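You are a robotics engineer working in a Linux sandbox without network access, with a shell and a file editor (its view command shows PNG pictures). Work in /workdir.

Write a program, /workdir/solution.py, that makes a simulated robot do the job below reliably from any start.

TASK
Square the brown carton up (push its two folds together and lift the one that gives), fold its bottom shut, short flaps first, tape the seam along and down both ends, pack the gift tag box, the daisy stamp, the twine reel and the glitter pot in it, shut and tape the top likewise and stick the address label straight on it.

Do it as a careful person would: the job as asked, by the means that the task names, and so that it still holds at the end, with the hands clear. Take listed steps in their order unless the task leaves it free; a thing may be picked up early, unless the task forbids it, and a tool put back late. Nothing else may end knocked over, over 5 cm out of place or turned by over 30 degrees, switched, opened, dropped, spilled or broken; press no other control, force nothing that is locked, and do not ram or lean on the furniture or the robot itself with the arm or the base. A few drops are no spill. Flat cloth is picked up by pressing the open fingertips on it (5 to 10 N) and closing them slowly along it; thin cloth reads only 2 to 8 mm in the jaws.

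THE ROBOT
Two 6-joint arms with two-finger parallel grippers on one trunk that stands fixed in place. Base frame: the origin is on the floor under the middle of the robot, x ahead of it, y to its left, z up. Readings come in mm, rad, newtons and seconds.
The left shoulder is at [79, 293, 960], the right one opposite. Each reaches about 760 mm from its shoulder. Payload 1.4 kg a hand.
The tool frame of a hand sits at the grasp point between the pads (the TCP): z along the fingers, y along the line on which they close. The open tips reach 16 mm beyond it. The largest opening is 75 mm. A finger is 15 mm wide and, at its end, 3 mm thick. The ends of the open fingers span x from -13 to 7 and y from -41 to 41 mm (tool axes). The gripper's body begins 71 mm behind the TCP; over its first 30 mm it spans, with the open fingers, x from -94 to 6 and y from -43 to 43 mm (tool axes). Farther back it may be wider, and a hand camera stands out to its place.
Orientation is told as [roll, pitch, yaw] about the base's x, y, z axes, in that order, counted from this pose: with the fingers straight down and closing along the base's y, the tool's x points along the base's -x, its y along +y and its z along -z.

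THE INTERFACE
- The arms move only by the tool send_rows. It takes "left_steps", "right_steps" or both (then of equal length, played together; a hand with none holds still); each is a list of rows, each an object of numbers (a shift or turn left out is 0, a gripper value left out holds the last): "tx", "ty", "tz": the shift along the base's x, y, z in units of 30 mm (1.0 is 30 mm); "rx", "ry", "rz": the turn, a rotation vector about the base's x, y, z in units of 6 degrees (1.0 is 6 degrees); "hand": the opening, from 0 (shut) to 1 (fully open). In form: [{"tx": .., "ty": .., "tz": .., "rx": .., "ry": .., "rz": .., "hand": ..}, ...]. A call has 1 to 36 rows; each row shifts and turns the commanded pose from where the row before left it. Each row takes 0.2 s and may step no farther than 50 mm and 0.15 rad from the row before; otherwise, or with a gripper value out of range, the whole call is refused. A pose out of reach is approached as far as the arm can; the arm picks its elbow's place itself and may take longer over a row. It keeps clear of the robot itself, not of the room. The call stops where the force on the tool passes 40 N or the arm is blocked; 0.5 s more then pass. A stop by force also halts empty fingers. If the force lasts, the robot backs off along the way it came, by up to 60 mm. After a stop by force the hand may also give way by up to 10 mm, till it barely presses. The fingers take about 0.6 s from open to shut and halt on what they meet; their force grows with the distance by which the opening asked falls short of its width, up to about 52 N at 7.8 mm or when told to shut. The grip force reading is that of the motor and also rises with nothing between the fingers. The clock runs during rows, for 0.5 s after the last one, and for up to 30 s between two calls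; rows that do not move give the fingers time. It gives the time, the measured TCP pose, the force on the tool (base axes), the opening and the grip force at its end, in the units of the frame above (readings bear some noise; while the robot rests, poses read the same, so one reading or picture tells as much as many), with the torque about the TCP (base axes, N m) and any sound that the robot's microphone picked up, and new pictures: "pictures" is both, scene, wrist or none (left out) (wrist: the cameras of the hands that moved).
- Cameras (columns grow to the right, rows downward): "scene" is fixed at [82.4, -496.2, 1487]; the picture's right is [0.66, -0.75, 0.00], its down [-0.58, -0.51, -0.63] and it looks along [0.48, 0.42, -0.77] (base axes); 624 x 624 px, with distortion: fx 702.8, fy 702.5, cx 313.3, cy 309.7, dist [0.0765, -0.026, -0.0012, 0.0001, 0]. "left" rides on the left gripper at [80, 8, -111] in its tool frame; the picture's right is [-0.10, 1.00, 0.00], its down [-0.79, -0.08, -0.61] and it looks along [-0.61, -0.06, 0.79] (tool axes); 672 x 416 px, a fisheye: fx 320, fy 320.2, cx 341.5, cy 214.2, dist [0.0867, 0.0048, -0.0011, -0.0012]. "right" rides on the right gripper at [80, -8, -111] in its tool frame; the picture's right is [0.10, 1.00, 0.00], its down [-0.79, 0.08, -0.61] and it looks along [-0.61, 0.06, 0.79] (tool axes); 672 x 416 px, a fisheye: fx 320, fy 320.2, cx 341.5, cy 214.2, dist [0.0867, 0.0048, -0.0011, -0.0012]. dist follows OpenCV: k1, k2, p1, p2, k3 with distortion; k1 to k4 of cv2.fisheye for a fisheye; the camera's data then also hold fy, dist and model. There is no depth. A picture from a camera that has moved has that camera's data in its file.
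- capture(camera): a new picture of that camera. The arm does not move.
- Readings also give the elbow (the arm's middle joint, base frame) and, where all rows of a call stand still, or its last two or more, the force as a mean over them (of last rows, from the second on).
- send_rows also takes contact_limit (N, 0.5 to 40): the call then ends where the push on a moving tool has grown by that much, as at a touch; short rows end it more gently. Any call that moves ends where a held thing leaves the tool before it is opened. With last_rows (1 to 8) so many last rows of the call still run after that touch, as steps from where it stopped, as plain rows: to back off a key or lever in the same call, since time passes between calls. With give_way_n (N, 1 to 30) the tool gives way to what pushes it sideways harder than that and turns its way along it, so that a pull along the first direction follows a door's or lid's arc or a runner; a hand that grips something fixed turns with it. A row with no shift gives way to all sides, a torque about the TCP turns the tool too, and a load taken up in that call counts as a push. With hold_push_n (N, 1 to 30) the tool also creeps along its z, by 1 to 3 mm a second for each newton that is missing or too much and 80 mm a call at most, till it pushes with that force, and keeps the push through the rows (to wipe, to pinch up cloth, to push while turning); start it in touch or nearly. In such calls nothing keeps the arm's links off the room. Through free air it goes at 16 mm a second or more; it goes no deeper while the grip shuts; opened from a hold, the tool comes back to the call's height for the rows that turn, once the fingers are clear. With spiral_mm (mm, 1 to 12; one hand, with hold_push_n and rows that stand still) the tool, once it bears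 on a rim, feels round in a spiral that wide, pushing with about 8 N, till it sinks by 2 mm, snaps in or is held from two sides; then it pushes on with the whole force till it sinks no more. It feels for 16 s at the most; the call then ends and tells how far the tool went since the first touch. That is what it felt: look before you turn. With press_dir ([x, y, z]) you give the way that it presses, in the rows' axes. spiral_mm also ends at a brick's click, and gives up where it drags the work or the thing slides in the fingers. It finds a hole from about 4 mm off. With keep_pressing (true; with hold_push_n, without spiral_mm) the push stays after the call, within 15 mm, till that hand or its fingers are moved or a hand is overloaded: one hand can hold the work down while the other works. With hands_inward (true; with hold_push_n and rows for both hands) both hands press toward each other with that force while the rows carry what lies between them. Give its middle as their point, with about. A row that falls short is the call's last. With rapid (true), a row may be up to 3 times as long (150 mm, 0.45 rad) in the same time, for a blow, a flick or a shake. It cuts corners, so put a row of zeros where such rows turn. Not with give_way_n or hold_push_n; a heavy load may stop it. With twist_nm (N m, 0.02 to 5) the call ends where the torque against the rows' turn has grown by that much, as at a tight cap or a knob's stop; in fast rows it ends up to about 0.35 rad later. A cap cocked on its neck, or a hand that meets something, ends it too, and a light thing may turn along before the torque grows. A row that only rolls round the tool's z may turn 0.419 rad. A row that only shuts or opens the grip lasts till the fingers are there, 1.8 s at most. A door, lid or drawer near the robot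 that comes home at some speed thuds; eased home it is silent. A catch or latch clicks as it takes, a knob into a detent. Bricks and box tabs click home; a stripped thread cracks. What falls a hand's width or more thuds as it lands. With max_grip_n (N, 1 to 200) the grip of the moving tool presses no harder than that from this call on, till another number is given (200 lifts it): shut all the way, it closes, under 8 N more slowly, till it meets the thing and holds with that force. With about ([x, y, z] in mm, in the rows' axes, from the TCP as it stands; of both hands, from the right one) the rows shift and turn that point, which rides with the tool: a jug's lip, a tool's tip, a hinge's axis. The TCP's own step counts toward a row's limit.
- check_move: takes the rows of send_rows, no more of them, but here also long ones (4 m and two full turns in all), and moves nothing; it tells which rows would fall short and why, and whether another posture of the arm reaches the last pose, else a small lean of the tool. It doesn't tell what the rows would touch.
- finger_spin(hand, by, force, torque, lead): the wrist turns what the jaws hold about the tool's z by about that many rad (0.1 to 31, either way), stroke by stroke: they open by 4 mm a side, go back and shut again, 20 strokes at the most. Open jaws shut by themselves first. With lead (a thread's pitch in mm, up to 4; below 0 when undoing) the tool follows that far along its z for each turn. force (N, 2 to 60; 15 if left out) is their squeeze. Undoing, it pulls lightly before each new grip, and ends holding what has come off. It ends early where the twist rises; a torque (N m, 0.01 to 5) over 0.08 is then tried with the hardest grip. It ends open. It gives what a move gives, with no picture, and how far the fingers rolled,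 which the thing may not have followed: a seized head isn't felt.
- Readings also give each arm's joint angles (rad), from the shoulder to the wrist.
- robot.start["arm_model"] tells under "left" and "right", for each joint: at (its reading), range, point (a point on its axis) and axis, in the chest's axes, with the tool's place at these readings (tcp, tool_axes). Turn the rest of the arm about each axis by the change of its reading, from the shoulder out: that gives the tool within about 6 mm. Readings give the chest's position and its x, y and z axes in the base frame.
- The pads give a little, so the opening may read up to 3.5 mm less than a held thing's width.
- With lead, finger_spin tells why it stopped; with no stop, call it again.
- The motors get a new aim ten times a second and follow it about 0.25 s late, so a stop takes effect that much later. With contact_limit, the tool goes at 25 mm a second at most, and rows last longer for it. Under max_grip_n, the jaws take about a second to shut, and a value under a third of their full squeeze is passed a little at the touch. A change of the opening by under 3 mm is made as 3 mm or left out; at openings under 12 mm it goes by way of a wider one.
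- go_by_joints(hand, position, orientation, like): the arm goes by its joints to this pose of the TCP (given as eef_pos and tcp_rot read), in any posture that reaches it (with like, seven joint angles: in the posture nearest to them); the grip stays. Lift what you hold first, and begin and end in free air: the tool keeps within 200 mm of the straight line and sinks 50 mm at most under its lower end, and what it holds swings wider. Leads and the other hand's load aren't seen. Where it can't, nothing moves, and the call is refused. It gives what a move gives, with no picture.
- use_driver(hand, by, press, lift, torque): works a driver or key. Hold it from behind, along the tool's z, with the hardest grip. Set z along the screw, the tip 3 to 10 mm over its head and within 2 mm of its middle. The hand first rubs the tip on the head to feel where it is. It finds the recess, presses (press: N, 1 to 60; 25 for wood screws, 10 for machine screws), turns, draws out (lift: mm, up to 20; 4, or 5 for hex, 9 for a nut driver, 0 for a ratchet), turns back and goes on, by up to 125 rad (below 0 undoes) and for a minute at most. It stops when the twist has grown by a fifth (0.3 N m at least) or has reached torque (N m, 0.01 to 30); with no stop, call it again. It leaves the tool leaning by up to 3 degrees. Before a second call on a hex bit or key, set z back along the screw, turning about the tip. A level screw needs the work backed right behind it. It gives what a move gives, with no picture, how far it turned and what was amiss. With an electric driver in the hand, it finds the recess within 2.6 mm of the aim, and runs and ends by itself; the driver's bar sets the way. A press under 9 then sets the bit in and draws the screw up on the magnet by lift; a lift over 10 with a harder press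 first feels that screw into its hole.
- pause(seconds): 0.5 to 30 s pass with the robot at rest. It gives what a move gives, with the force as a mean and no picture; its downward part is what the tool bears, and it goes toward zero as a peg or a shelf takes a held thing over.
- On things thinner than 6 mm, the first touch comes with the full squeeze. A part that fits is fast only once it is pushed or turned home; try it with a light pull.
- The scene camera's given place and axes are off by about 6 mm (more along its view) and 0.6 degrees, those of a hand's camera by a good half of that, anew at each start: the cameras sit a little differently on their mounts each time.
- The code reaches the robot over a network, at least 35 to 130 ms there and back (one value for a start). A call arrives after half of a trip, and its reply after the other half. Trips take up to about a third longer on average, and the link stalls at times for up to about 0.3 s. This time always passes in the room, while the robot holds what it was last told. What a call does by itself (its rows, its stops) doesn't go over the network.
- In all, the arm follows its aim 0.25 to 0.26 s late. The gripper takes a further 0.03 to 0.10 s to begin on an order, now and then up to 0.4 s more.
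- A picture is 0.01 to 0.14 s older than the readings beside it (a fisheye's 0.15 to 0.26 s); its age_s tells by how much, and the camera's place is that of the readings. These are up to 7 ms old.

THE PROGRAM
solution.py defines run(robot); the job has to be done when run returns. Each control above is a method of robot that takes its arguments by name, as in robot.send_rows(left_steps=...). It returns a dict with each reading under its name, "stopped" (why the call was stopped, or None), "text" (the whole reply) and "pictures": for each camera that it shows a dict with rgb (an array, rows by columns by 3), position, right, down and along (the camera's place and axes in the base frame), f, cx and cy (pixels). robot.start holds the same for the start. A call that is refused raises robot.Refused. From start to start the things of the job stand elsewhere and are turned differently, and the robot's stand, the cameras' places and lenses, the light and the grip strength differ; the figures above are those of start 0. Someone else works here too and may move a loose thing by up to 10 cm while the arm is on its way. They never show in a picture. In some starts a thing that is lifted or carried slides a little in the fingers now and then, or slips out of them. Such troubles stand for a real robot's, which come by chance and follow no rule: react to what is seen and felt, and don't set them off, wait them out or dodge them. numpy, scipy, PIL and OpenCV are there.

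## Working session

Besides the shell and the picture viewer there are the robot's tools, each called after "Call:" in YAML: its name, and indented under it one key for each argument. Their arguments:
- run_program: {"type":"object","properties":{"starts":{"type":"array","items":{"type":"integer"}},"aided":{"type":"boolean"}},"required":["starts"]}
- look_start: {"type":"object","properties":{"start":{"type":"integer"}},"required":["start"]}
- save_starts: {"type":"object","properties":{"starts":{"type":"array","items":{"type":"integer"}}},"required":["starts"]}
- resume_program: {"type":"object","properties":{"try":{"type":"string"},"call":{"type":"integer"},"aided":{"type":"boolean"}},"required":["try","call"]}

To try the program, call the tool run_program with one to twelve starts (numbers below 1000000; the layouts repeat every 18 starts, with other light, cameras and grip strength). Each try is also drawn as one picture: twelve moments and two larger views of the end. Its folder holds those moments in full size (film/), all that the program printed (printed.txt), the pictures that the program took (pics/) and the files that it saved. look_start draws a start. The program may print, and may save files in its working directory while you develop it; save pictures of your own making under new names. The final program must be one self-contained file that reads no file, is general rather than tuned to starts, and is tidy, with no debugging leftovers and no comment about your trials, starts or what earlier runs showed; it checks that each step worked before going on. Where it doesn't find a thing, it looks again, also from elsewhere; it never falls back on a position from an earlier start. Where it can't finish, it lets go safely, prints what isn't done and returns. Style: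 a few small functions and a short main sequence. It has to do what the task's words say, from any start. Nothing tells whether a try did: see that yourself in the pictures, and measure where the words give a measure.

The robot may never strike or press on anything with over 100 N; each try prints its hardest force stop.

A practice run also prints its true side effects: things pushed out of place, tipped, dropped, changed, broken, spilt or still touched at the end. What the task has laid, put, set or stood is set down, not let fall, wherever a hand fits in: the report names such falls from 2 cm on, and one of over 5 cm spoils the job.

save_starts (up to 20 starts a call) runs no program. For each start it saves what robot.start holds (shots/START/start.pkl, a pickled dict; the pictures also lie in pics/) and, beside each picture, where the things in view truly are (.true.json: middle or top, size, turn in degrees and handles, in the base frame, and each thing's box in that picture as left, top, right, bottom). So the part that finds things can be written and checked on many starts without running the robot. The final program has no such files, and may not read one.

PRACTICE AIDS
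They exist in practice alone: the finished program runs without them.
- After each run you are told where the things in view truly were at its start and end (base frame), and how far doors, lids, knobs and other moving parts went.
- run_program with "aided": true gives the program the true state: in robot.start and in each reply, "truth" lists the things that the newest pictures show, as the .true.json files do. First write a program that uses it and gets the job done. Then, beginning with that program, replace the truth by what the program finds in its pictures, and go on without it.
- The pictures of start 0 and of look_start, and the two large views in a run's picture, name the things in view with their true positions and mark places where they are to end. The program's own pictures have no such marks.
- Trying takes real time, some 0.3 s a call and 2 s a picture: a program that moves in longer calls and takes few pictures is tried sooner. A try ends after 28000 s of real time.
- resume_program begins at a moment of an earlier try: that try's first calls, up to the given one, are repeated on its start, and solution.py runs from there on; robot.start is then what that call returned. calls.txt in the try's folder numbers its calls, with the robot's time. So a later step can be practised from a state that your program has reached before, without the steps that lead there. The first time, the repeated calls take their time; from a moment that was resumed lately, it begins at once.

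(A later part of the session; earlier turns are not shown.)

```bash
cd /workdir && cat src/c_rig.py src/d_mat.py src/e_cal.py
```

```text
# ---------------------------------------------------------------- moving

def row(A, B, opening):
    step = [*(B[:3, 3] - A[:3, 3]) / 30, *np.degrees(rotvec(B[:3, :3] @ A[:3, :3].T)) / 6, opening]
    return dict(zip(("tx", "ty", "tz", "rx", "ry", "rz", "hand"), map(float, step)))


def with_push(goal):
    return goal if isinstance(goal, tuple) else (goal, np.zeros(3))


class Rig:
    """The robot with both arms, and what it knows of the room."""

    def __init__(self, robot):
        self.robot = robot
        self.left, self.right = self.arms = Arm("left"), Arm("right")
        self.mat = self.scene_camera = self.carton = self.former = None
        self.places, self.packed, self.sounds = {}, {}, ""
        self.least, self.gains = -2.5, 1
        self.take(robot.start)

    def take(self, reply):
        self.reply = reply
        self.sounds += "".join(line for line in reply["text"].splitlines() if line.startswith("heard:"))
        for arm in self.arms:
            arm.read(reply)

    def expect(self, fact, otherwise):
        if not fact:
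            raise Trouble(otherwise)

    def adopt(self, arm, merit, mark, path):
        """The path of a plan, if it leaves room enough."""
        note("plan", arm.side, round(merit, 1), round(mark, 1))
        if mark < self.least:
            raise Trouble(f"the {arm.side} hand cannot get at its work")
        return path

    def choose(self, arm, paths, things, opening, cost=0, but=()):
        return self.adopt(arm, *best(arm, paths, self.fixtures(*things, but=but), opening, cost))

    def either(self, plans):
        """The arm that has the better plan, and its path."""
        arm = max(plans, key=lambda arm: plans[arm][0])
        return arm, self.adopt(arm, *plans[arm])

    def play(self, tracks, **options):
        """Sends poses, one a row, for one or both arms. Returns why it was stopped, if it was."""
        aims = {arm: [arm.aim] for arm in tracks}
        for poses in zip(*tracks.values()):
            n = int(np.max([gap(aims[arm][-1], T) / vec(48, 8.3) for arm, T in zip(tracks, poses)])) + 1
            for arm, T in zip(tracks, poses):
                aims[arm] += list(slide(aims[arm][-1], T, np.arange(1, n + 1) / n))
        for first in range(0, len(aims[arm]) - 1, 36):
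            parts = {arm: aims[arm][first:first + 37] for arm in tracks}
            rows = {arm.side + "_steps": [row(A, B, arm.opening) for A, B in zip(part, part[1:])] for arm, part in parts.items()}
            self.take(self.robot.send_rows(**rows, **options))
            short = re.search(r"out of reach.*?row (\d+)", self.reply["text"])
            for arm, part in parts.items():
                arm.aim = part[int(short[1]) - 1 if short else -1]
            if self.reply["stopped"]:
                note("STOPPED", self.reply["stopped"])
                for arm in self.arms:
                    arm.push = np.zeros(3)
                    arm.accept()
                    arm.aim = arm.reading
                return self.reply["stopped"]
            if short:
                note("STOPPED", "short", [gap(arm.aim, aims[arm][-1]) for arm in tracks])
                return None if all(within(arm.aim, aims[arm][-1], 35, 12) for arm in tracks) else "out of reach"
        return None

    def follow(self, paths, speed=30, **options):
        """Moves arms through true poses, each alone or with the force to push with, at speed mm a row."""
        tracks = {arm: [] for arm in paths}
        for goals in zip(*[map(with_push, path) for path in paths.values()]):
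            far = np.max([(*gap(arm.goal, T), np.linalg.norm(push - arm.push)) for arm, (T, push) in zip(paths, goals)], axis=0)
            n = int(max(far[0] / speed, far[1] / min(speed / 3, 6.5), far[2] / 3)) + 1
            for arm, (T, push) in zip(paths, goals):
                start, before = arm.goal, arm.push
                tracks[arm] += [arm.command(between(start, T, k / n), before + (push - before) * k / n) for k in range(1, n + 1)]
        return self.play(tracks, **options)

    def go(self, paths, speed=30, **options):
        """Like follow, where a stop means that something went wrong."""
        stopped = self.follow(paths, speed, **options)
        self.expect(not stopped, f"a hand was stopped: {stopped}")

    def move(self, goals, speed=30, within=None):
        """Moves hands through free air, and goes on correcting till they are within so many mm."""
        for _ in range(4):
            self.go({arm: [T] for arm, T in goals.items()}, speed)
            for arm in goals:
                arm.accept()
            if not within or all(gap(arm.goal, T)[0] < within for arm, T in goals.items()):
                break

    def work(self, paths, speed=10, within=5, most=7, helper=None):
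        """Follows paths of (pose, push) against a resistance. Each push but the helper's is mended by up to so many newtons as its hand lags."""
        extras = {arm: np.zeros(3) for arm in paths}
        for goals in zip(*paths.values()):
            for attempt in range(3):
                stopped = self.follow({arm: [(T, push + extras[arm])] for arm, (T, push) in zip(paths, goals)}, speed)
                self.expect(attempt < 2 or not stopped, f"a hand was stopped at work: {stopped}")
                lags = {arm: arm.lag() for arm in paths if arm is not helper}
                for arm, (_, more) in lags.items():
                    extras[arm] = (extras[arm] + 0.8 * more) / max(np.linalg.norm(extras[arm] + 0.8 * more) / most, 1) * (not stopped)
                if not stopped and all(np.linalg.norm(short) < within for short, _ in lags.values()):
                    break
            brief(self, *[x for arm in paths for x in (arm.side[0], arm.lag()[0], arm.push)])

    def other(self, arm):
        return self.arms[arm is self.left]

    def fixtures(self, *things, but=()):
        """The blocks of the room, with these further ones."""
        return [part for name, T in self.places.items() if name not in but for part in blocks_of(name, T)] + list(things)

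    def around(self, arm, *things):
        """All that an arm has to keep clear of on its way: the room, the carton, the other arm and these blocks."""
        return self.fixtures(*arm_blocks(self.other(arm)), *(self.carton.blocks() if self.carton else ()), *things)

    def travel(self, arm, goal, things=(), speed=40, within=None):
        """Takes a hand to a pose by a clear way."""
        q, path = arm.joints(arm.goal)[0], []
        for via in route(arm, goal, self.around(arm, *things)):
            count = int(np.abs(via - q).max() / 0.04) + 1
            poses = arm.frames(q + (via - q) * np.linspace(0, 1, count + 1)[1:, None])[-1]
            for T, following in zip(poses, [*poses[1:], None]):
                far = following is None or gap(path[-1] if path else arm.goal, following) / vec(speed, 6.5)
                if np.max(far) >= 1:
                    path.append(T)
            q, path = via, path + path[-1:]
        self.go({arm: path}, speed)
        arm.accept()
        if within and gap(arm.goal, goal)[0] > within:
            self.move({arm: goal}, within=within)

    def grip(self, openings, rows=3, **options):
        for arm, opening in openings.items():
            arm.opening = opening
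        self.play({arm: [arm.aim] * rows for arm in openings}, **options)

    def wait(self, seconds):
        self.take(self.robot.pause(seconds=seconds))

    def park(self, *arms):
        self.move({arm: pose((270, -arm.sign * 300, 1010), turn(Y, -15) @ DOWN) for arm in arms}, speed=45)

    def rest(self, *arms):
        """Takes hands out of the way: to a clear place on their own side, where they hide the least from the scene camera."""
        outs = np.arange(125, -21, -5)
        watched = apply(self.mat, [*itertools.product(range(-230, 91, 80), range(-380, 381, 40), (0, 170))])
        for arm in arms:
            poses = pose(arm.base, turn(Z, -arm.sign * outs)) @ pose((220, 0, 70), turn(Y, -20) @ DOWN)
            rooms = room_left(arm, arm.joints(poses)[0], self.around(arm))
            hides = vec(*[hidden(self.scene_camera[:3, 3], watched, arm_blocks(arm, T, 1)).mean() for T in poses])
            goal = poses[np.argmax(np.minimum(rooms, 30) - 30 * ndimage.maximum_filter1d(hides, 3) - np.abs(outs - 65 - 25 * arm.sign) / 50)]
            if not within(arm.goal, goal, 30, 10):
                self.travel(arm, goal)

    def look(self, arm=None):
        """A picture of the scene camera or of a hand's camera, with the arms marked in it."""
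        if arm is None:
            view = View(self.robot.capture(camera="scene")["pictures"]["scene"], self.scene_camera, self.gains)
        else:
            self.wait(0.5)
            view = View(self.robot.capture(camera=arm.side)["pictures"][arm.side], gains=arm.gains)
            view.T = arm.camera(view, arm.reading)
        for each in self.arms:
            centres, radii = balls(each, each.joints(each.now())[0], each.width / 75)
            apart = np.linalg.norm(centres - view.T[:3, 3], axis=1) > 3 * radii + 45
            view.cover(centres[apart], radii[apart] + (1 if each is arm else 5))
        return view


class Rehearsal(Rig):
    """A copy of the rig that only imagines its moves, and keeps the worst mark of its plans."""

    def __init__(self, rig, least):
        vars(self).update(copy.deepcopy({**vars(rig), "robot": None, "reply": None}), least=least, worst=99)

    def adopt(self, arm, merit, mark, path):
        self.worst = min(self.worst, mark)
        return super().adopt(arm, merit, mark, path)

    def follow(self, paths, *_, **__):
        for arm, path in paths.items():
            arm.goal = with_push(path[-1])[0]

    def move(self, goals, *_, **__):
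        self.follow({arm: [T] for arm, T in goals.items()})

    def travel(self, arm, goal, things=(), **_):
        route(arm, goal, self.around(arm, *things))
        arm.goal = goal

    def skip(self, *_, **__):
        pass

    work = follow
    play = wait = expect = skip


def rehearsed(rig, options, step, enough=1.5):
    """The first of the options with which a step goes well in thought, or else the one with which it goes best."""
    least, chosen = rig.least + 1, None
    for option in options:
        trial = Rehearsal(rig, least)
        try:
            step(trial, option)
        except Trouble:
            continue
        least, chosen = trial.worst, option
        if least > enough:
            break
    if chosen is None:
        raise Trouble("there is no place where the hands can do the work")
    note("rehearsed", step.__name__, [k for k, option in enumerate(options) if option is chosen], round(least, 1))
    return chosen


# ---------------------------------------------------------------- the cutting mat as a measuring target

MAT = vec(200, 230)
GRID = 20.0
MAT_COLOUR = vec(83, 130, 108)


def hsv(rgb):
    """Hue in degrees, saturation and value from 0 to 1."""
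    return cv2.split(cv2.cvtColor(cv2.GaussianBlur(rgb, (3, 3), 0).astype(np.float32) / 255, cv2.COLOR_RGB2HSV))


def green(view):
    h, s, v = hsv(view.rgb)
    return ((h > 115) & (h < 178) & (s > 0.17) & (v > 0.08)).astype(np.float32)


def balance(views):
    """The gains for red, green and blue that give the mat its usual colour in a camera's pictures."""
    return MAT_COLOUR / np.median(np.concatenate([view.rgb[green(view) > 0] for view in views] + [[MAT_COLOUR]]), axis=0)


def grid_marks(view, mat, reach):
    """Where the mat's lines show: points on them, their normals, and the pixels at which they were found."""
    nx, ny = np.round(MAT / GRID - 1, 1)
    xs, ys = GRID * np.arange(-nx, nx + 0.1), GRID * np.arange(-ny, ny + 0.1)
    points = [(x, y + GRID / 2, 0) for x in xs for y in ys[:-1]]
    normals = [X] * len(points)
    points += [(x + GRID / 2, y, 0) for x in xs[:-1] for y in ys]
    normals += [Y] * (len(points) - len(normals))
    points, normals = np.array(points), np.array(normals)
    across = np.arange(-reach - 3, reach + 3.01, 0.5)
    along = np.cross(Z, normals)[:, None, None] * np.linspace(-6, 6, 9)[:, None]
    patch = apply(mat, points[:, None, None] + normals[:, None, None] * across[:, None, None] + along)
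    clear = view.sample(green(view), patch).mean((1, 2)) > 0.97
    light = np.log(view.sample(view.rgb.astype(np.float32).sum(2), patch).mean(2) + 1)
    light = cv2.GaussianBlur(light, (0, 0), 1.2, sigmaY=0.01)
    ridge = light[:, 6:-6] - (light[:, :-12] + light[:, 12:]) / 2
    top = np.clip(ridge.argmax(1), 1, ridge.shape[1] - 2)
    a, b, c = (ridge[np.arange(len(top)), top + k] for k in (-1, 0, 1))
    offset = across[6:-6][top] + 0.25 * (a - c) / np.minimum(a - 2 * b + c, -1e-6)
    found, beside = (view.project(apply(mat, points + normals * (offset[:, None] + k))) for k in (0, GRID))
    good = clear & (b > 0.02) & (b >= a) & (b >= c) & (np.linalg.norm(found - beside, axis=1) > 7)
    return apply(mat, points[good]), normals[good] @ mat[:3, :3].T, found[good]


def line_errors(view, T, points, normals, pixels):
    """Pixel distances of found marks from the lines on which they belong."""
    at = view.project(points, T)
    tangent = unit(view.project(points + np.cross(Z, normals), T) - at + 1e-9)
    return (pixels - at)[:, 0] * tangent[:, 1] - (pixels - at)[:, 1] * tangent[:, 0]


def lock_on_grid(view, mat, reaches=(7, 4, 3)):
    """Moves the view's camera till the grid fits. Returns the marks that fit."""
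    for reach in reaches:
        marks = grid_marks(view, mat, reach)
        if len(marks[0]) < 25:
            return None

        def errors(six):
            return np.r_[line_errors(view, view.T @ nudge(six), *marks), six[:3] / 40, six[3:] * 10]

        fit = least_squares(errors, np.zeros(6), loss="cauchy", f_scale=reach / 6, x_scale=[1, 1, 1, 0.003, 0.003, 0.003])
        view.T = view.T @ nudge(fit.x)
    good = np.abs(fit.fun[:-6]) < 1.0
    return [part[good] for part in marks] if good.sum() >= 25 and good.mean() > 0.7 else None


def find_mat(view):
    """The mat's pose, with x pointing away from the robot. Corrects the view's camera by the grid."""
    xs, ys = np.arange(0, 1100, 2.0), np.arange(-700, 800, 2.0)
    seen = view.rectify(green(view), pose((0, 0, TABLE)), xs, ys) > 0.5
    seen = cv2.morphologyEx(seen.astype(np.uint8), cv2.MORPH_OPEN, np.ones((3, 3)))
    rows, cols = np.nonzero(seen)
    if len(rows) < 3000:
        return None
    points = np.column_stack([xs[cols], ys[rows]])[::3]
    best = 0, None
    for degrees in np.arange(-70, 70, 0.5):
        R = turn(Z, degrees)[:2, :2]
        score, middle = 0, []
        for values, half in zip((points @ R).T, MAT.astype(int)):
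            counts = np.bincount((values + 1500).astype(int), minlength=3000).astype(float)
            rise = np.convolve(counts, np.r_[np.ones(6), -2 * np.ones(6)], "same")
            fall = np.convolve(counts, np.r_[-2 * np.ones(6), np.ones(6)], "same")
            both = rise[:-2 * half] + fall[2 * half:] + 0.1 * (counts.cumsum()[2 * half:] - counts.cumsum()[:-2 * half])
            score += both.max()
            middle.append(both.argmax() + half - 1500)
        if score > best[0]:
            best = score, flat_pose(*R @ middle, degrees)
    mat = best[1]
    if not lock_on_grid(view, mat):
        return None
    slip = view.told @ inv(view.T)
    yaw = flat_pose(0, 0, heading(slip), 0)
    moved = np.mean([apply(slip, p) - apply(yaw, p) for p in (mat[:3, 3], view.T[:3, 3])], axis=0)
    back = pose(moved * (1, 1, 0), yaw[:3, :3])
    view.T = back @ view.T
    return back @ mat


def tan(view):
    h, s, v = hsv(view.rgb)
    return ((h > 15) & (h < 55) & (s > 0.2) & (v > 0.15)).astype(np.float32)


def mat_map(view, mat):
    """The table seen from above, 2 mm a pixel: 1 on the bare mat, -1 off it, 0 where unknown."""
    span = np.arange(-500, 500, 2.0)
    chart = view.rectify(green(view) - tan(view), mat, span, span)
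    chart[np.abs(span) > MAT[1]] = -1
    chart[:, np.abs(span) > MAT[0]] = -1
    return chart


def catch_grid(view, mat, doubt):
    """Tries tilts, turns and heights of the camera till the mat's lines fall on one lattice, and shifts that onto the grid."""
    light = np.log(view.rgb.astype(np.float32).sum(2) + 1)
    ridge = cv2.GaussianBlur(light, (0, 0), 0.8) - cv2.GaussianBlur(light, (0, 0), 2.5)
    T = inv(mat) @ view.T
    rows, cols = np.nonzero((ridge > 0.012) & (cv2.erode(green(view), np.ones((11, 11))) > 0))
    if len(rows) < 300:
        return False
    rays = view.rays(np.column_stack([cols, rows])) @ mat[:3, :3]
    rays = rays[-rays[:, 2] > T[2, 3] / 520]
    rays = rays[::len(rays) // 700 + 1].astype(np.float32)
    tilts, best = np.arange(-doubt, doubt + 0.1), (-1,)
    trials = [(turn(Z, yaw), T[2, 3] + lift) for yaw in tilts[::2] for lift in range(-21, 22, 7)]
    spread = np.float32([R[:2, :2] * height * 2 * np.pi / GRID for R, height in trials])
    for R in (turn(X, a) @ turn(Y, b) for a in tilts for b in tilts):
        d = rays @ R.T.astype(np.float32)
        phase = spread @ (d[:, :2] / -d[:, 2:]).T
        waves = np.cos(phase).sum(2) + 1j * np.sin(phase).sum(2)
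        k = np.abs(waves).sum(1).argmax()
        if np.abs(waves[k]).sum() > best[0]:
            best = np.abs(waves[k]).sum(), trials[k][0] @ R, trials[k][1], np.angle(waves[k])
    _, R, height, phase = best
    place = T[:2, 3] + wrap(MAT - phase * GRID / (2 * np.pi) - T[:2, 3], GRID)
    view.T = mat @ pose((*place, height), R @ T[:3, :3])
    return True


def choose_cell(view, mat, chart):
    """Shifts the camera by whole cells to where the mat's outline fits the chart."""
    kind = (green(view) - tan(view))[2::4, 2::4]
    rows, cols = np.nonzero(kind)
    hits = apply(inv(mat), view.at_height(np.column_stack([cols, rows]) * 4 + 2, TABLE))[:, :2]
    shifts = [GRID * vec(i, j) for i in range(-2, 3) for j in range(-2, 3)]
    scores = [ndimage.map_coordinates(chart, ((hits + shift + 500) / 2).T[::-1], order=0) @ kind[rows, cols] for shift in shifts]
    view.T = pose(mat[:3, :2] @ shifts[np.argmax(scores)]) @ view.T


def lock_hand_view(view, mat, chart):
    """Finds a hand camera's true pose from the mat. Returns the marks that fit, or None."""
    if not catch_grid(view, mat, 8):
        return None
    choose_cell(view, mat, chart)
    marks = lock_on_grid(view, mat, (5, 3, 3))
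    return marks if marks and len(marks[0]) > 60 and line_errors(view, view.T, *marks).std() < 0.33 else None


def survey_poses(rig, arm, mount):
    """Hand poses of varied posture from which the camera sees the bare part of the mat."""
    poses = []
    for tilt, swing, roll, height in ((5, 0, 0, 270), (10, 25, 55, 250), (25, -10, 85, 300), (0, -25, 30, 230),
                                      (30, 0, -10, 330), (5, -25, -55, 250), (20, 15, -85, 290), (0, 25, -30, 230)):
        options = []
        for more in range(0, 50, 5):
            for spot in ((60, 0), (60, 100), (60, -100), (0, 0), (0, 130), (0, -130), (-80, 130), (-80, -130)):
                target = apply(rig.mat, (*spot, 0))
                R = turn(Z, arm.bearing(target)) @ turn(Y, -tilt - more) @ turn(X, swing) @ turn(Z, roll) @ DOWN
                look = R @ mount[:3, :3] @ unit(vec(0, -0.3, 1))
                T = pose(target + look * height / max(-look[2], 0.5) * -1 - R @ mount[:3, 3], R)
                if arm.margin(T) > 0.12 and T[2, 3] > TABLE + 110 and apply(inv(rig.mat), T[:3, 3])[0] < 60 and T[0, 3] > 220:
                    options.append((more + np.hypot(spot[0] - 60, spot[1]) / 8, T))
        if options:
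            poses.append(min(options, key=lambda option: option[0])[1])
    return poses


def fit_arm(arm, shots, mat, chart):
    """Fits the arm's errors to its pictures of the mat. Returns how many of them agree with the fit."""
    shots = [(view, reading) for view, reading in shots if lock_hand_view(view, mat, chart)]

    def misses(x):
        offs = [inv(view.T) @ arm.camera(view, reading, x * SPREAD) for view, reading in shots]
        return np.reshape([np.r_[T[:3, 3] / 0.6, rotvec(T[:3, :3]) / 0.002] for T in offs], (-1, 6))

    x = np.zeros(len(SPREAD))
    for loss in ("soft_l1", "linear"):
        x = least_squares(lambda x: np.r_[misses(x).ravel(), x], x, loss=loss, max_nfev=25).x
        note(np.linalg.norm(misses(x), axis=1))
        shots = [shot for shot, miss in zip(shots, misses(x)) if np.linalg.norm(miss) < 7]
    arm.errors = x * SPREAD
    return len(shots)


def calibrate(rig):
    """Measures the scene camera and both arms against the mat."""
    rig.park(*rig.arms)
    rig.gains = 1
    scene = rig.look()
    rig.gains = balance([scene])
    scene.tint(rig.gains)
    rig.mat = find_mat(scene)
    rig.expect(rig.mat is not None, "the cutting mat was not found")
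    rig.scene_camera = scene.T
    chart = mat_map(scene, rig.mat)
    for arm in rig.arms:
        arm.gains = 1
        mount = inv(arm.reading) @ rig.look(arm).told
        shots = []
        for T in survey_poses(rig, arm, mount):
            rig.follow({arm: [T]}, speed=45)
            arm.accept()
            shots.append((rig.look(arm), arm.reading))
        arm.gains = balance([view for view, _ in shots])
        for view, _ in shots:
            view.tint(arm.gains)
        agree = fit_arm(arm, shots, rig.mat, chart)
        note(arm.side, len(shots), agree, np.degrees(arm.errors[:6]), arm.errors[6:9], arm.errors[12:15])
        rig.expect(agree >= 4, f"the {arm.side} arm could not be measured against the mat")
        rig.park(arm)
```

```bash
cd /workdir && cat src/e_find.py src/f_a_model.py src/f_b_see.py
```

```text
# ---------------------------------------------------------------- finding things by their colours and shapes

def box(x0, x1, y0, y1):
    return vec([x0, y0], [x1, y0], [x1, y1], [x0, y1])


def disc(radius, at=(0, 0)):
    return at + radius * turn(Z, np.arange(0, 360, 10))[:, :2, 0]


def coloured(view, hues=(0, 360), saturations=(0, 1), values=(0, 1), gaps=1):
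    """The pixels of a colour, with gaps of so many pixels closed."""
    h, s, v = hsv(view.rgb)
    mask = ((h - hues[0]) % 360 <= hues[1] - hues[0]) & (s >= saturations[0]) & (s <= saturations[1]) & (v >= values[0]) & (v <= values[1])
    return cv2.morphologyEx(np.uint8(mask), cv2.MORPH_CLOSE, cv2.getStructuringElement(cv2.MORPH_ELLIPSE, (int(gaps) | 1,) * 2)) > 0


def darker(view, reach):
    """The pixels that are much darker than most within so many pixels."""
    light = view.rgb.max(2)
    return light < 0.75 * cv2.medianBlur(light, 2 * int(reach / 2) + 3)


def layers_of(name, view, scale):
    """A thing as layers from the bottom up, each (the pixels of its colour if it has one, bottom, top, outline). Scale is in pixels a mm."""
    if name == "gun":
        blue, orange = coloured(view, (195, 290), (0.1, 1), (0.12, 1)), coloured(view, (12, 45), (0.55, 1), (0.25, 1))
        return [(blue, 14, 14, box(-153, -20, -28, -4)), (orange, -24, 24, disc(54, (37, 12))), (blue, 27, 27, disc(37, (37, 12)))]
    if name == "feeder":
        return [(coloured(view, saturations=(0, 0.5), values=(0, 0.4)), -70, -5, box(-30, 82, -55, 55)), *layers_of("label", view, scale)]
    if name == "label":
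        return [(coloured(view, saturations=(0, 0.2), values=(0.55, 1), gaps=12 * scale), 0, 0, box(-57, 57, -38, 38))]
    if name == "tray":
        return [(tan(view) + green(view) == 0, 6, 6, box(-90, 90, -90, 90))]
    if name == "gift tag box":
        return [(coloured(view, (165, 200), (0.22, 1), (0.12, 1), 16 * scale), 0, 28, box(-35, 35, -22.5, 22.5))]
    if name == "daisy stamp":
        return [(coloured(view, (15, 55), (0.2, 0.7), (0.36, 1)), 4, 25, box(-25, 25, -18, 18)), (coloured(view, (-60, 90), values=(0, 0.38)), 25, 25, disc(12))]
    if name == "twine reel":
        return [(coloured(view, (-25, 14), (0.45, 1), (0.1, 1)), 2, 32, disc(18.5)), (None, 33, 34, disc(22)), (darker(view, 20 * scale), 34, 34, disc(4.8))]
    return [(coloured(view, (30, 60), (0.62, 1), (0.2, 1)), 0, 23, disc(19)), (coloured(view, (0, 360), (0, 0.25), (0, 0.4), 9 * scale), 23, 34, disc(20))]


def stamps_of(parts, size, rim):
    """Patterns for layers, each given as polygons and hiding those after it: positive inside it, negative on a rim around it."""
    ring, drawn, stamps = cv2.getStructuringElement(cv2.MORPH_ELLIPSE, (2 * rim + 1,) * 2), np.zeros((size, size), np.uint8), []
    for polygons in parts:
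        above = drawn.copy()
        for polygon in polygons:
            cv2.fillPoly(drawn, [np.int32(16 * polygon)], 1, shift=4)
        shape = np.float32(drawn - above)
        inner, outer = shape - 0.7 * cv2.erode(shape, ring), cv2.dilate(shape, ring) - shape
        stamps.append((inner / (inner.sum() + 1) - outer / (outer.sum() + 1)) * np.sqrt(inner.sum()))
    return stamps


def match(view, name, guess, reach, angles, step, rim=8):
    """The pose near a guess in which a thing fits a picture best, and how well it fits where it is not hidden: 1 is perfect."""
    eye = apply(inv(guess), view.T[:3, 3])
    layers = layers_of(name, view, view.focal[0] / np.linalg.norm(eye))[::-1]
    level = layers[0][2]
    slices = [[eye[:2] + (outline @ turn(Z, angle)[:2, :2].T - eye[:2]) * ((eye[2] - level) / (eye[2] - np.linspace(bottom, top, 12)))[:, None, None]
               for _, bottom, top, outline in layers] for angle in angles]
    size = int((max(np.abs(part).max() for parts in slices for part in parts) + rim) / step) + 1
    span = step * np.arange(-size - int(reach / step), size + int(reach / step) + 1)
    telling = [k for k, layer in enumerate(layers) if layer[0] is not None]
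    charts = np.array([view.rectify((2 * layers[k][0].astype(np.float32) - 1) * view.clear, guess @ pose(level * Z), span, span) for k in telling])
    stamps = np.array([stamps_of([part / step + size for part in parts], 2 * size + 1, int(rim / step)) for parts in slices])[:, telling]
    scores = np.array([sum(cv2.matchTemplate(*pair, cv2.TM_CCORR) for pair in zip(charts, each)) / np.abs(each).sum() for each in stamps])
    scores -= np.abs(angles)[:, None, None] / 3000
    top = np.unravel_index(scores.argmax(), scores.shape)
    nearby = tuple(slice(max(i - 3, 0), i + 4) for i in top)
    k, row, column = np.array(ndimage.center_of_mass(np.maximum(scores[nearby] - scores[top] + 0.02, 0))) + [part.start for part in nearby]
    products = stamps[top[0]] * charts[:, top[1]:top[1] + 2 * size + 1, top[2]:top[2] + 2 * size + 1]
    shown = np.abs(products[-1]).sum() >= 0.25 * np.abs(stamps[top[0], -1]).sum()
    place = guess @ flat_pose(span[size] + step * column, span[size] + step * row, np.interp(k, range(len(angles)), angles), 0)
    return place, shown * products.sum() / max(np.abs(products).sum(), 0.6 * np.abs(stamps[top[0]]).sum())


def spot(view, name, guess, reach=150):
    """Searches a picture for a thing, first widely and then finely. If it fits badly, the picture is tried lighter and darker."""
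    widest, fits = {"twine reel": 0, "glitter pot": 0, "gift tag box": 90, "daisy stamp": 90}.get(name, 40), []
    for gain in (1, 1.55, 0.75):
        shown = copy.copy(view)
        shown.tint(gain)
        place, _ = match(shown, name, guess, reach, np.arange(-widest, widest + 1, 5), 2)
        fits.append(match(shown, "label" if name == "feeder" else name, place, 8, np.arange(-6, 7) if widest else [0], 0.8))
        if fits[-1][1] > 0.62:
            break
    return max(fits, key=lambda fit: fit[1])


def find_leaflet(view, mat):
    """The frame of the leaning leaflet, at its lower edge."""
    xs, ys = np.arange(90, 300, 2.0), np.arange(-120, 160, 5.0)
    white = view.rectify(coloured(view, saturations=(0, 0.22), values=(0.4, 1)).astype(np.float32), mat, xs, ys)
    edge = xs[np.argmax(cv2.blur(white, (5, 1)) > 0.7, axis=1)] - 3
    slope, place = stats.siegelslopes(edge, ys)
    return mat @ flat_pose(place, 0, -np.degrees(np.arctan(slope)), 0) @ pose(-10 * X, turn(Y, 42))


def find(rig, name, arm=None, reach=150):
    """Looks for a thing near where it was thought to be, with the scene camera or a hand's. Tells whether it was seen."""
    if rig.robot is None:
        return True
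    view = rig.look(arm)
    place, score = spot(view, name, rig.places[name], reach)
    noted(rig, name, view, place, score)
    seen = score > (0.38 if within(place, rig.places[name], 22, 10) else 0.48)
    if seen:
        rig.places[name] = place
    return seen


def reach_for(rig, arm, name, way_to, opening):
    """Brings the open hand over a thing, looks from there and follows it if it has been moved. Returns the way down to it."""
    rig.grip({arm: opening})
    for _ in range(4):
        place = rig.places[name]
        way = way_to(place)
        rig.travel(arm, way[0], within=2)
        rig.expect((way[0] @ pose((80, 0, -111)))[2, 3] > TABLE + 130 and find(rig, name, arm, 110) or find(rig, name), f"the {name} is not to be seen")
        if within(place, rig.places[name], 10, 8):
            return rig.places[name] @ inv(place) @ way
    raise Trouble(f"the {name} does not stay in one place")


def set_free(rig, arm, opening):
    """Opens the hand on a thing that it has set down, notes its place and draws back."""
    name, place = arm.load, arm.goal @ inv(arm.grip)
    arm.unload()
    rig.go({arm: [arm.goal]})
    rig.grip({arm: opening}, max_grip_n=200)
    rig.move({arm: pose(50 * Z) @ arm.goal}, speed=15, within=6)
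    rig.places[name] = flat_pose(*place[:2, 3], heading(place), TABLE + (29 if name == "gun" else 2))


def put_back(rig, arm):
    """Sets the thing in a hand down where it was taken."""
    rig.travel(arm, pose(30 * Z) @ arm.taken_at, speed=25)
    rig.move({arm: arm.taken_at}, speed=6)
    set_free(rig, arm, min(arm.width / 75 + 0.35, 1))


# ---------------------------------------------------------------- the carton

HALF = vec(78.5, 108.5, 51)
BOARD, FLAP, SLOT, TOP = 3.5, 76.0, 6.0, 53.0
FLAT, OPENED = -86.5, -48.5
UNSQUARED = (FLAT, -77, -67, -57.5, OPENED, -40)
PANELS = list(itertools.product(("short", "long"), (1, -1)))


class Carton:
    """The opened carton. Its frame sits in the middle: x across the seam, y along it, z to the end that is worked on."""

    def __init__(self, T, shear=0.0, folds=None):
        self.T, self.shear = T, shear
        self.folds = folds or {(kind, side, end): 0.0 for kind, side in PANELS for end in (1, -1)}

    def moved(self, T=None, shear=None):
        return Carton(self.T if T is None else T, self.shear if shear is None else shear, dict(self.folds))

    def stands(self):
        return abs(self.T[2, 2]) > 0.5

    def wall(self, kind, side):
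        """A wall's frame: x along it, y out of its outer face, z to the end that is worked on."""
        slant = turn(Z, self.shear)
        if kind == "short":
            return self.T @ pose(side * (HALF[1] - BOARD / 2) * Y, slant @ turn(Z, 90 - 90 * side))
        return self.T @ pose(slant @ X * side * (HALF[0] - BOARD / 2), turn(Z, -90 * side))

    def flap(self, kind, side, angle=None, end=1):
        """A flap's frame: x along its crease, y out of its outer face, z to its free edge."""
        crease = pose((HALF[2] - 4 * (kind == "short")) * Z, turn(X, self.folds[kind, side, end] if angle is None else angle))
        return self.wall(kind, side) @ pose(R=turn(Y, 90 - 90 * end)) @ crease

    def blocks(self, but=()):
        parts = []
        for kind, side in PANELS:
            wall = vec(HALF[0], BOARD / 2, HALF[2] - 4) if kind == "short" else vec(HALF[1], BOARD / 2, HALF[2])
            parts.append(block(self.wall(kind, side), -wall, wall))
            parts += [block(self.flap(kind, side, end=end), (SLOT - wall[0], -BOARD / 2, 0), (wall[0] - SLOT, BOARD / 2, FLAP))
                      for end in (1, -1) if (kind, side, end) not in but]
        return parts


def lying(front, shear):
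    """The carton on its side, given the place of the wall that lies on the mat."""
    return Carton(front @ pose(BOARD / 2 * Z, turn(Y, -90)) @ pose(turn(Z, shear) @ X * (HALF[0] - BOARD / 2)), shear)


def underside(carton):
    """The place of the wall on which a lying carton rests."""
    return carton.T @ inv(lying(np.eye(4), carton.shear).T)


# ---------------------------------------------------------------- seeing the carton

def hidden(eye, points, blocks):
    """Whether the line from the eye to each point passes through a block."""
    found = np.zeros(len(points), bool)
    for T, half in blocks:
        start = apply(T, eye)
        ends = (np.stack([-half, half])[:, None] - start) / (apply(T, points) - start + 1e-9)
        found |= ends.min(0).max(1) < np.minimum(ends.max(0).min(1), 1)
    return found


def outline(view, blocks):
    """Points on the visible rims of blocks: each one's block, its place in that block, the way out of it, and whether only the room lies beyond."""
    eye, marks = view.T[:3, 3], []
    for k, (T, half) in enumerate(blocks):
        for axis, signs in itertools.product(np.nonzero(half > 10)[0], ((1, 1), (1, -1), (-1, 1), (-1, -1))):
            corner = np.insert(signs, axis, 0)
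            if (corner * apply(T, eye) > half).sum() == 1:
                for local in corner * half + np.arange(4 - half[axis], half[axis] - 3, 7)[:, None] * np.eye(3)[axis]:
                    out = unit(np.cross(T[axis, :3], apply(inv(T), local) - eye))
                    marks.append((k, local, out * np.sign(out @ (corner @ T[:3, :3]))))
    owners, places, outs = map(np.array, zip(*marks))
    points = on_blocks(blocks, owners, places)
    seen = ~hidden(eye, points + 0.3 * outs + 3 * unit(eye - points), blocks)
    return owners[seen], places[seen], outs[seen], ~hidden(eye, 2 * (points + 2.5 * outs) - eye, blocks)[seen]


def on_blocks(blocks, owners, places):
    frames = inv(np.array([T for T, _ in blocks], float))[owners]
    return np.einsum("nij,nj->ni", frames[:, :3, :3], places) + frames[:, :3, 3]


def varied(carton, x):
    """The carton shifted by x[0:2], turned by x[2], sheared by x[3] and with its upper flaps bent by x[4:8]."""
    middle = carton.T[:3, 3]
    slant = (turn(Z, carton.shear + x[3]) - turn(Z, carton.shear)) @ X * (HALF[0] - BOARD / 2)
    other = carton.moved(pose(middle + (*x[:2], 0), turn(Z, x[2])) @ pose(-middle) @ carton.T @ pose(slant), carton.shear + x[3])
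    for (kind, side), more in zip(PANELS, x[4:]):
        other.folds[kind, side, 1] += more
    return other


def search_carton(view, carton, reach, turns, shear):
    """The carton with this shear, at that place nearby where its outline lies on edges and parts brown from the rest best."""
    kind = cv2.blur((2 * tan(view) - 1) * view.clear, (3, 3))
    tones = tones_of(view)
    edges = cv2.blur(np.minimum(np.linalg.norm(cv2.morphologyEx(tones, cv2.MORPH_GRADIENT, np.ones((3, 3))), axis=2) / 0.3, 1), (5, 5)) * view.clear
    shifts = vec(*itertools.product(np.arange(-reach, reach + 1, 6), np.arange(-reach, reach + 1, 6), [0]))
    options = []
    for turned in turns:
        blocks = varied(carton, (0, 0, turned, shear - carton.shear)).blocks()
        owners, places, outs, outer = outline(view, blocks)
        points, outs = on_blocks(blocks, owners, places)[outer][::2] + shifts[:, None], outs[outer][::2]
        scores = (view.sample(kind, points - 5 * outs) - view.sample(kind, points + 5 * outs) + view.sample(edges, points)).mean(1)
        scores -= np.linalg.norm(shifts, axis=1) / 1000 + abs(turned) / 300
        options.append((scores.max(), (*shifts[scores.argmax(), :2], turned, shear - carton.shear)))
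    return varied(carton, max(options)[1])


def find_edges(view, tones, carton, reach):
    """For the points of the outline that no arm hides: their blocks, places, ways out, the strongest edge near each, its weight, and which are outer ones."""
    blocks = carton.blocks()
    owners, places, outs, outer = outline(view, blocks)
    points, across = on_blocks(blocks, owners, places), np.arange(-reach - 1.5, reach + 1.6, 0.5)
    along = unit(np.cross(outs, points - view.T[:3, 3]))[:, None, None] * vec(-3, -1, 1, 3)[:, None]
    patch = points[:, None, None] + outs[:, None, None] * across[:, None, None] + along
    colours = view.sample(tones, patch).mean(2)
    steps = np.linalg.norm(colours[:, 6:] - colours[:, :-6], axis=2)
    top = (steps * (1 - 0.5 * (across[3:-3] / reach) ** 2)).argmax(1)
    weights = np.clip(steps[np.arange(len(top)), top] / 0.3, 0, 1) * (top > 0) * (top < steps.shape[1] - 1)
    seen = view.sample(view.clear, patch).min((1, 2)) > 0.5
    return [part[seen] for part in (owners, places, outs, points + across[3:-3][top, None] * outs, weights, outer)]


def tones_of(view):
    """Brightness and two colour differences, in which an edge counts the same in light and in shade."""
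    r, g, b = np.log(cv2.split(cv2.GaussianBlur(view.rgb.astype(np.float32), (0, 0), 0.7) + 12))
    return np.dstack([0.2 * (r + g + b), r - g, (r + g) / 2 - b])


def fit_carton(view, carton):
    """Fits the carton to the edges in a picture. Returns it, and how much of its outline was found and how much was missed."""
    x, tones = np.zeros(8), tones_of(view)
    spread = vec(20, 20, 10, 4 if carton.stands() else 0.01 + 0.5 * (carton.shear > -80), *[6 if carton.folds[kind, side, 1] < 70 else 0.01 for kind, side in PANELS])
    for reach in (9, 7, 5, 3, 3):
        owners, places, outs, found, weights, outer = find_edges(view, tones, varied(carton, x), reach)

        def misses(x):
            return np.r_[weights * (0.6 + 0.4 * outer) * ((on_blocks(varied(carton, x).blocks(), owners, places) - found) * outs).sum(1), 2 * x / spread]

        fit = least_squares(misses, x, lambda x: np.column_stack([misses(x + 0.2 * e) for e in np.eye(8)]) / 0.2 - misses(x)[:, None] / 0.2,
                            loss="soft_l1", f_scale=0.7, x_scale=spread, max_nfev=6)
        x = fit.x
    good = (np.abs(fit.fun[:-8]) < 1.5 * weights) & (weights > 0.25)
    return varied(carton, x), good[outer].sum(), (~good)[outer].sum()


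def flap_angle(view, carton, kind, side):
    """The angle of an upper flap at which the carton's edges show best."""
    tones, options = tones_of(view), []
    for angle in range(-12, 136 if kind == "short" else int(carton.folds[kind, side, 1]) + 3, 3):
        trial = carton.moved()
        trial.folds[kind, side, 1] = angle
        options.append(((find_edges(view, tones, trial, 2.5)[4] - 0.3).sum() - abs(angle - carton.folds[kind, side, 1]) / 15, angle))
    return max(options)[1]


def sight_carton(view, carton, shears=None):
    """The carton as a picture shows it, sought first where it was and then all around. None, if it does not show well."""
    fits = []
    for reach, turns, doubt in ((18, (-6, 0, 6), 0), (114, range(-36, 37, 6), 25)):
        fits += [(*fit_carton(view, search_carton(view, carton, reach, turns, shear)), doubt) for shear in shears or [carton.shear]]
        fitted, found, missed, _ = max(fits, key=lambda fit: fit[1] - fit[2] - fit[3] - 2 * abs(fit[0].shear - carton.shear))
        note("  fit", reach, [(round(f[0].shear), *f[1:3]) for f in fits])
        if found > 50 + 4 * missed:
            break
    return carton.moved(fitted.T, fitted.shear) if found > 45 + 1.4 * missed else None


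def locate(rig, flaps=(), shears=None):
    """Measures where the carton is, and how these flaps stand. If an arm is in the way, the free hands go aside first.
    A carton that was to be turned over may also lie as it did before."""
    if rig.robot is None:
        return
    for aside in (False, True):
        rig.rest(*[arm for arm in rig.arms if aside and arm.taken_at is None])
        view = rig.look()
        seen = sight_carton(view, rig.carton, shears)
        if seen and (aside or view.sample(view.clear, apply(seen.T, HALF * vec(*itertools.product((-1, 0, 1), repeat=3)))[None]).mean() > 0.6 + 0.2 * bool(flaps)):
            break
    seen = seen or rig.former and sight_carton(view, rig.former, UNSQUARED if rig.former.shear < -20 else None)
    rig.expect(seen, "the carton is not to be seen as it should stand")
    rig.former = None
    for kind, side in flaps:
        seen.folds[kind, side, 1] = flap_angle(view, seen, kind, side)
    located(rig, view, seen)
    vars(rig.carton).update(vars(seen))


def glance(rig):
    """Measures the carton without moving an arm, if enough of it shows."""
    view = rig.robot and rig.look()
    seen = view and sight_carton(view, rig.carton)
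    if seen:
        located(rig, view, seen)
        vars(rig.carton).update(vars(seen))


def approach(rig, plans, within_mm=2):
    """Takes hands to the first poses of their plans, and makes sure that the carton has not been moved meanwhile."""
    for arm, plan in plans.items():
        rig.travel(arm, plan[0], within=within_mm)
    seen = rig.robot and sight_carton(rig.look(), rig.carton)
    note("approach", seen and gap(seen.T, rig.carton.T))
    rig.expect(not seen or within(seen.T, rig.carton.T, 12, 6), "the carton was moved")
```

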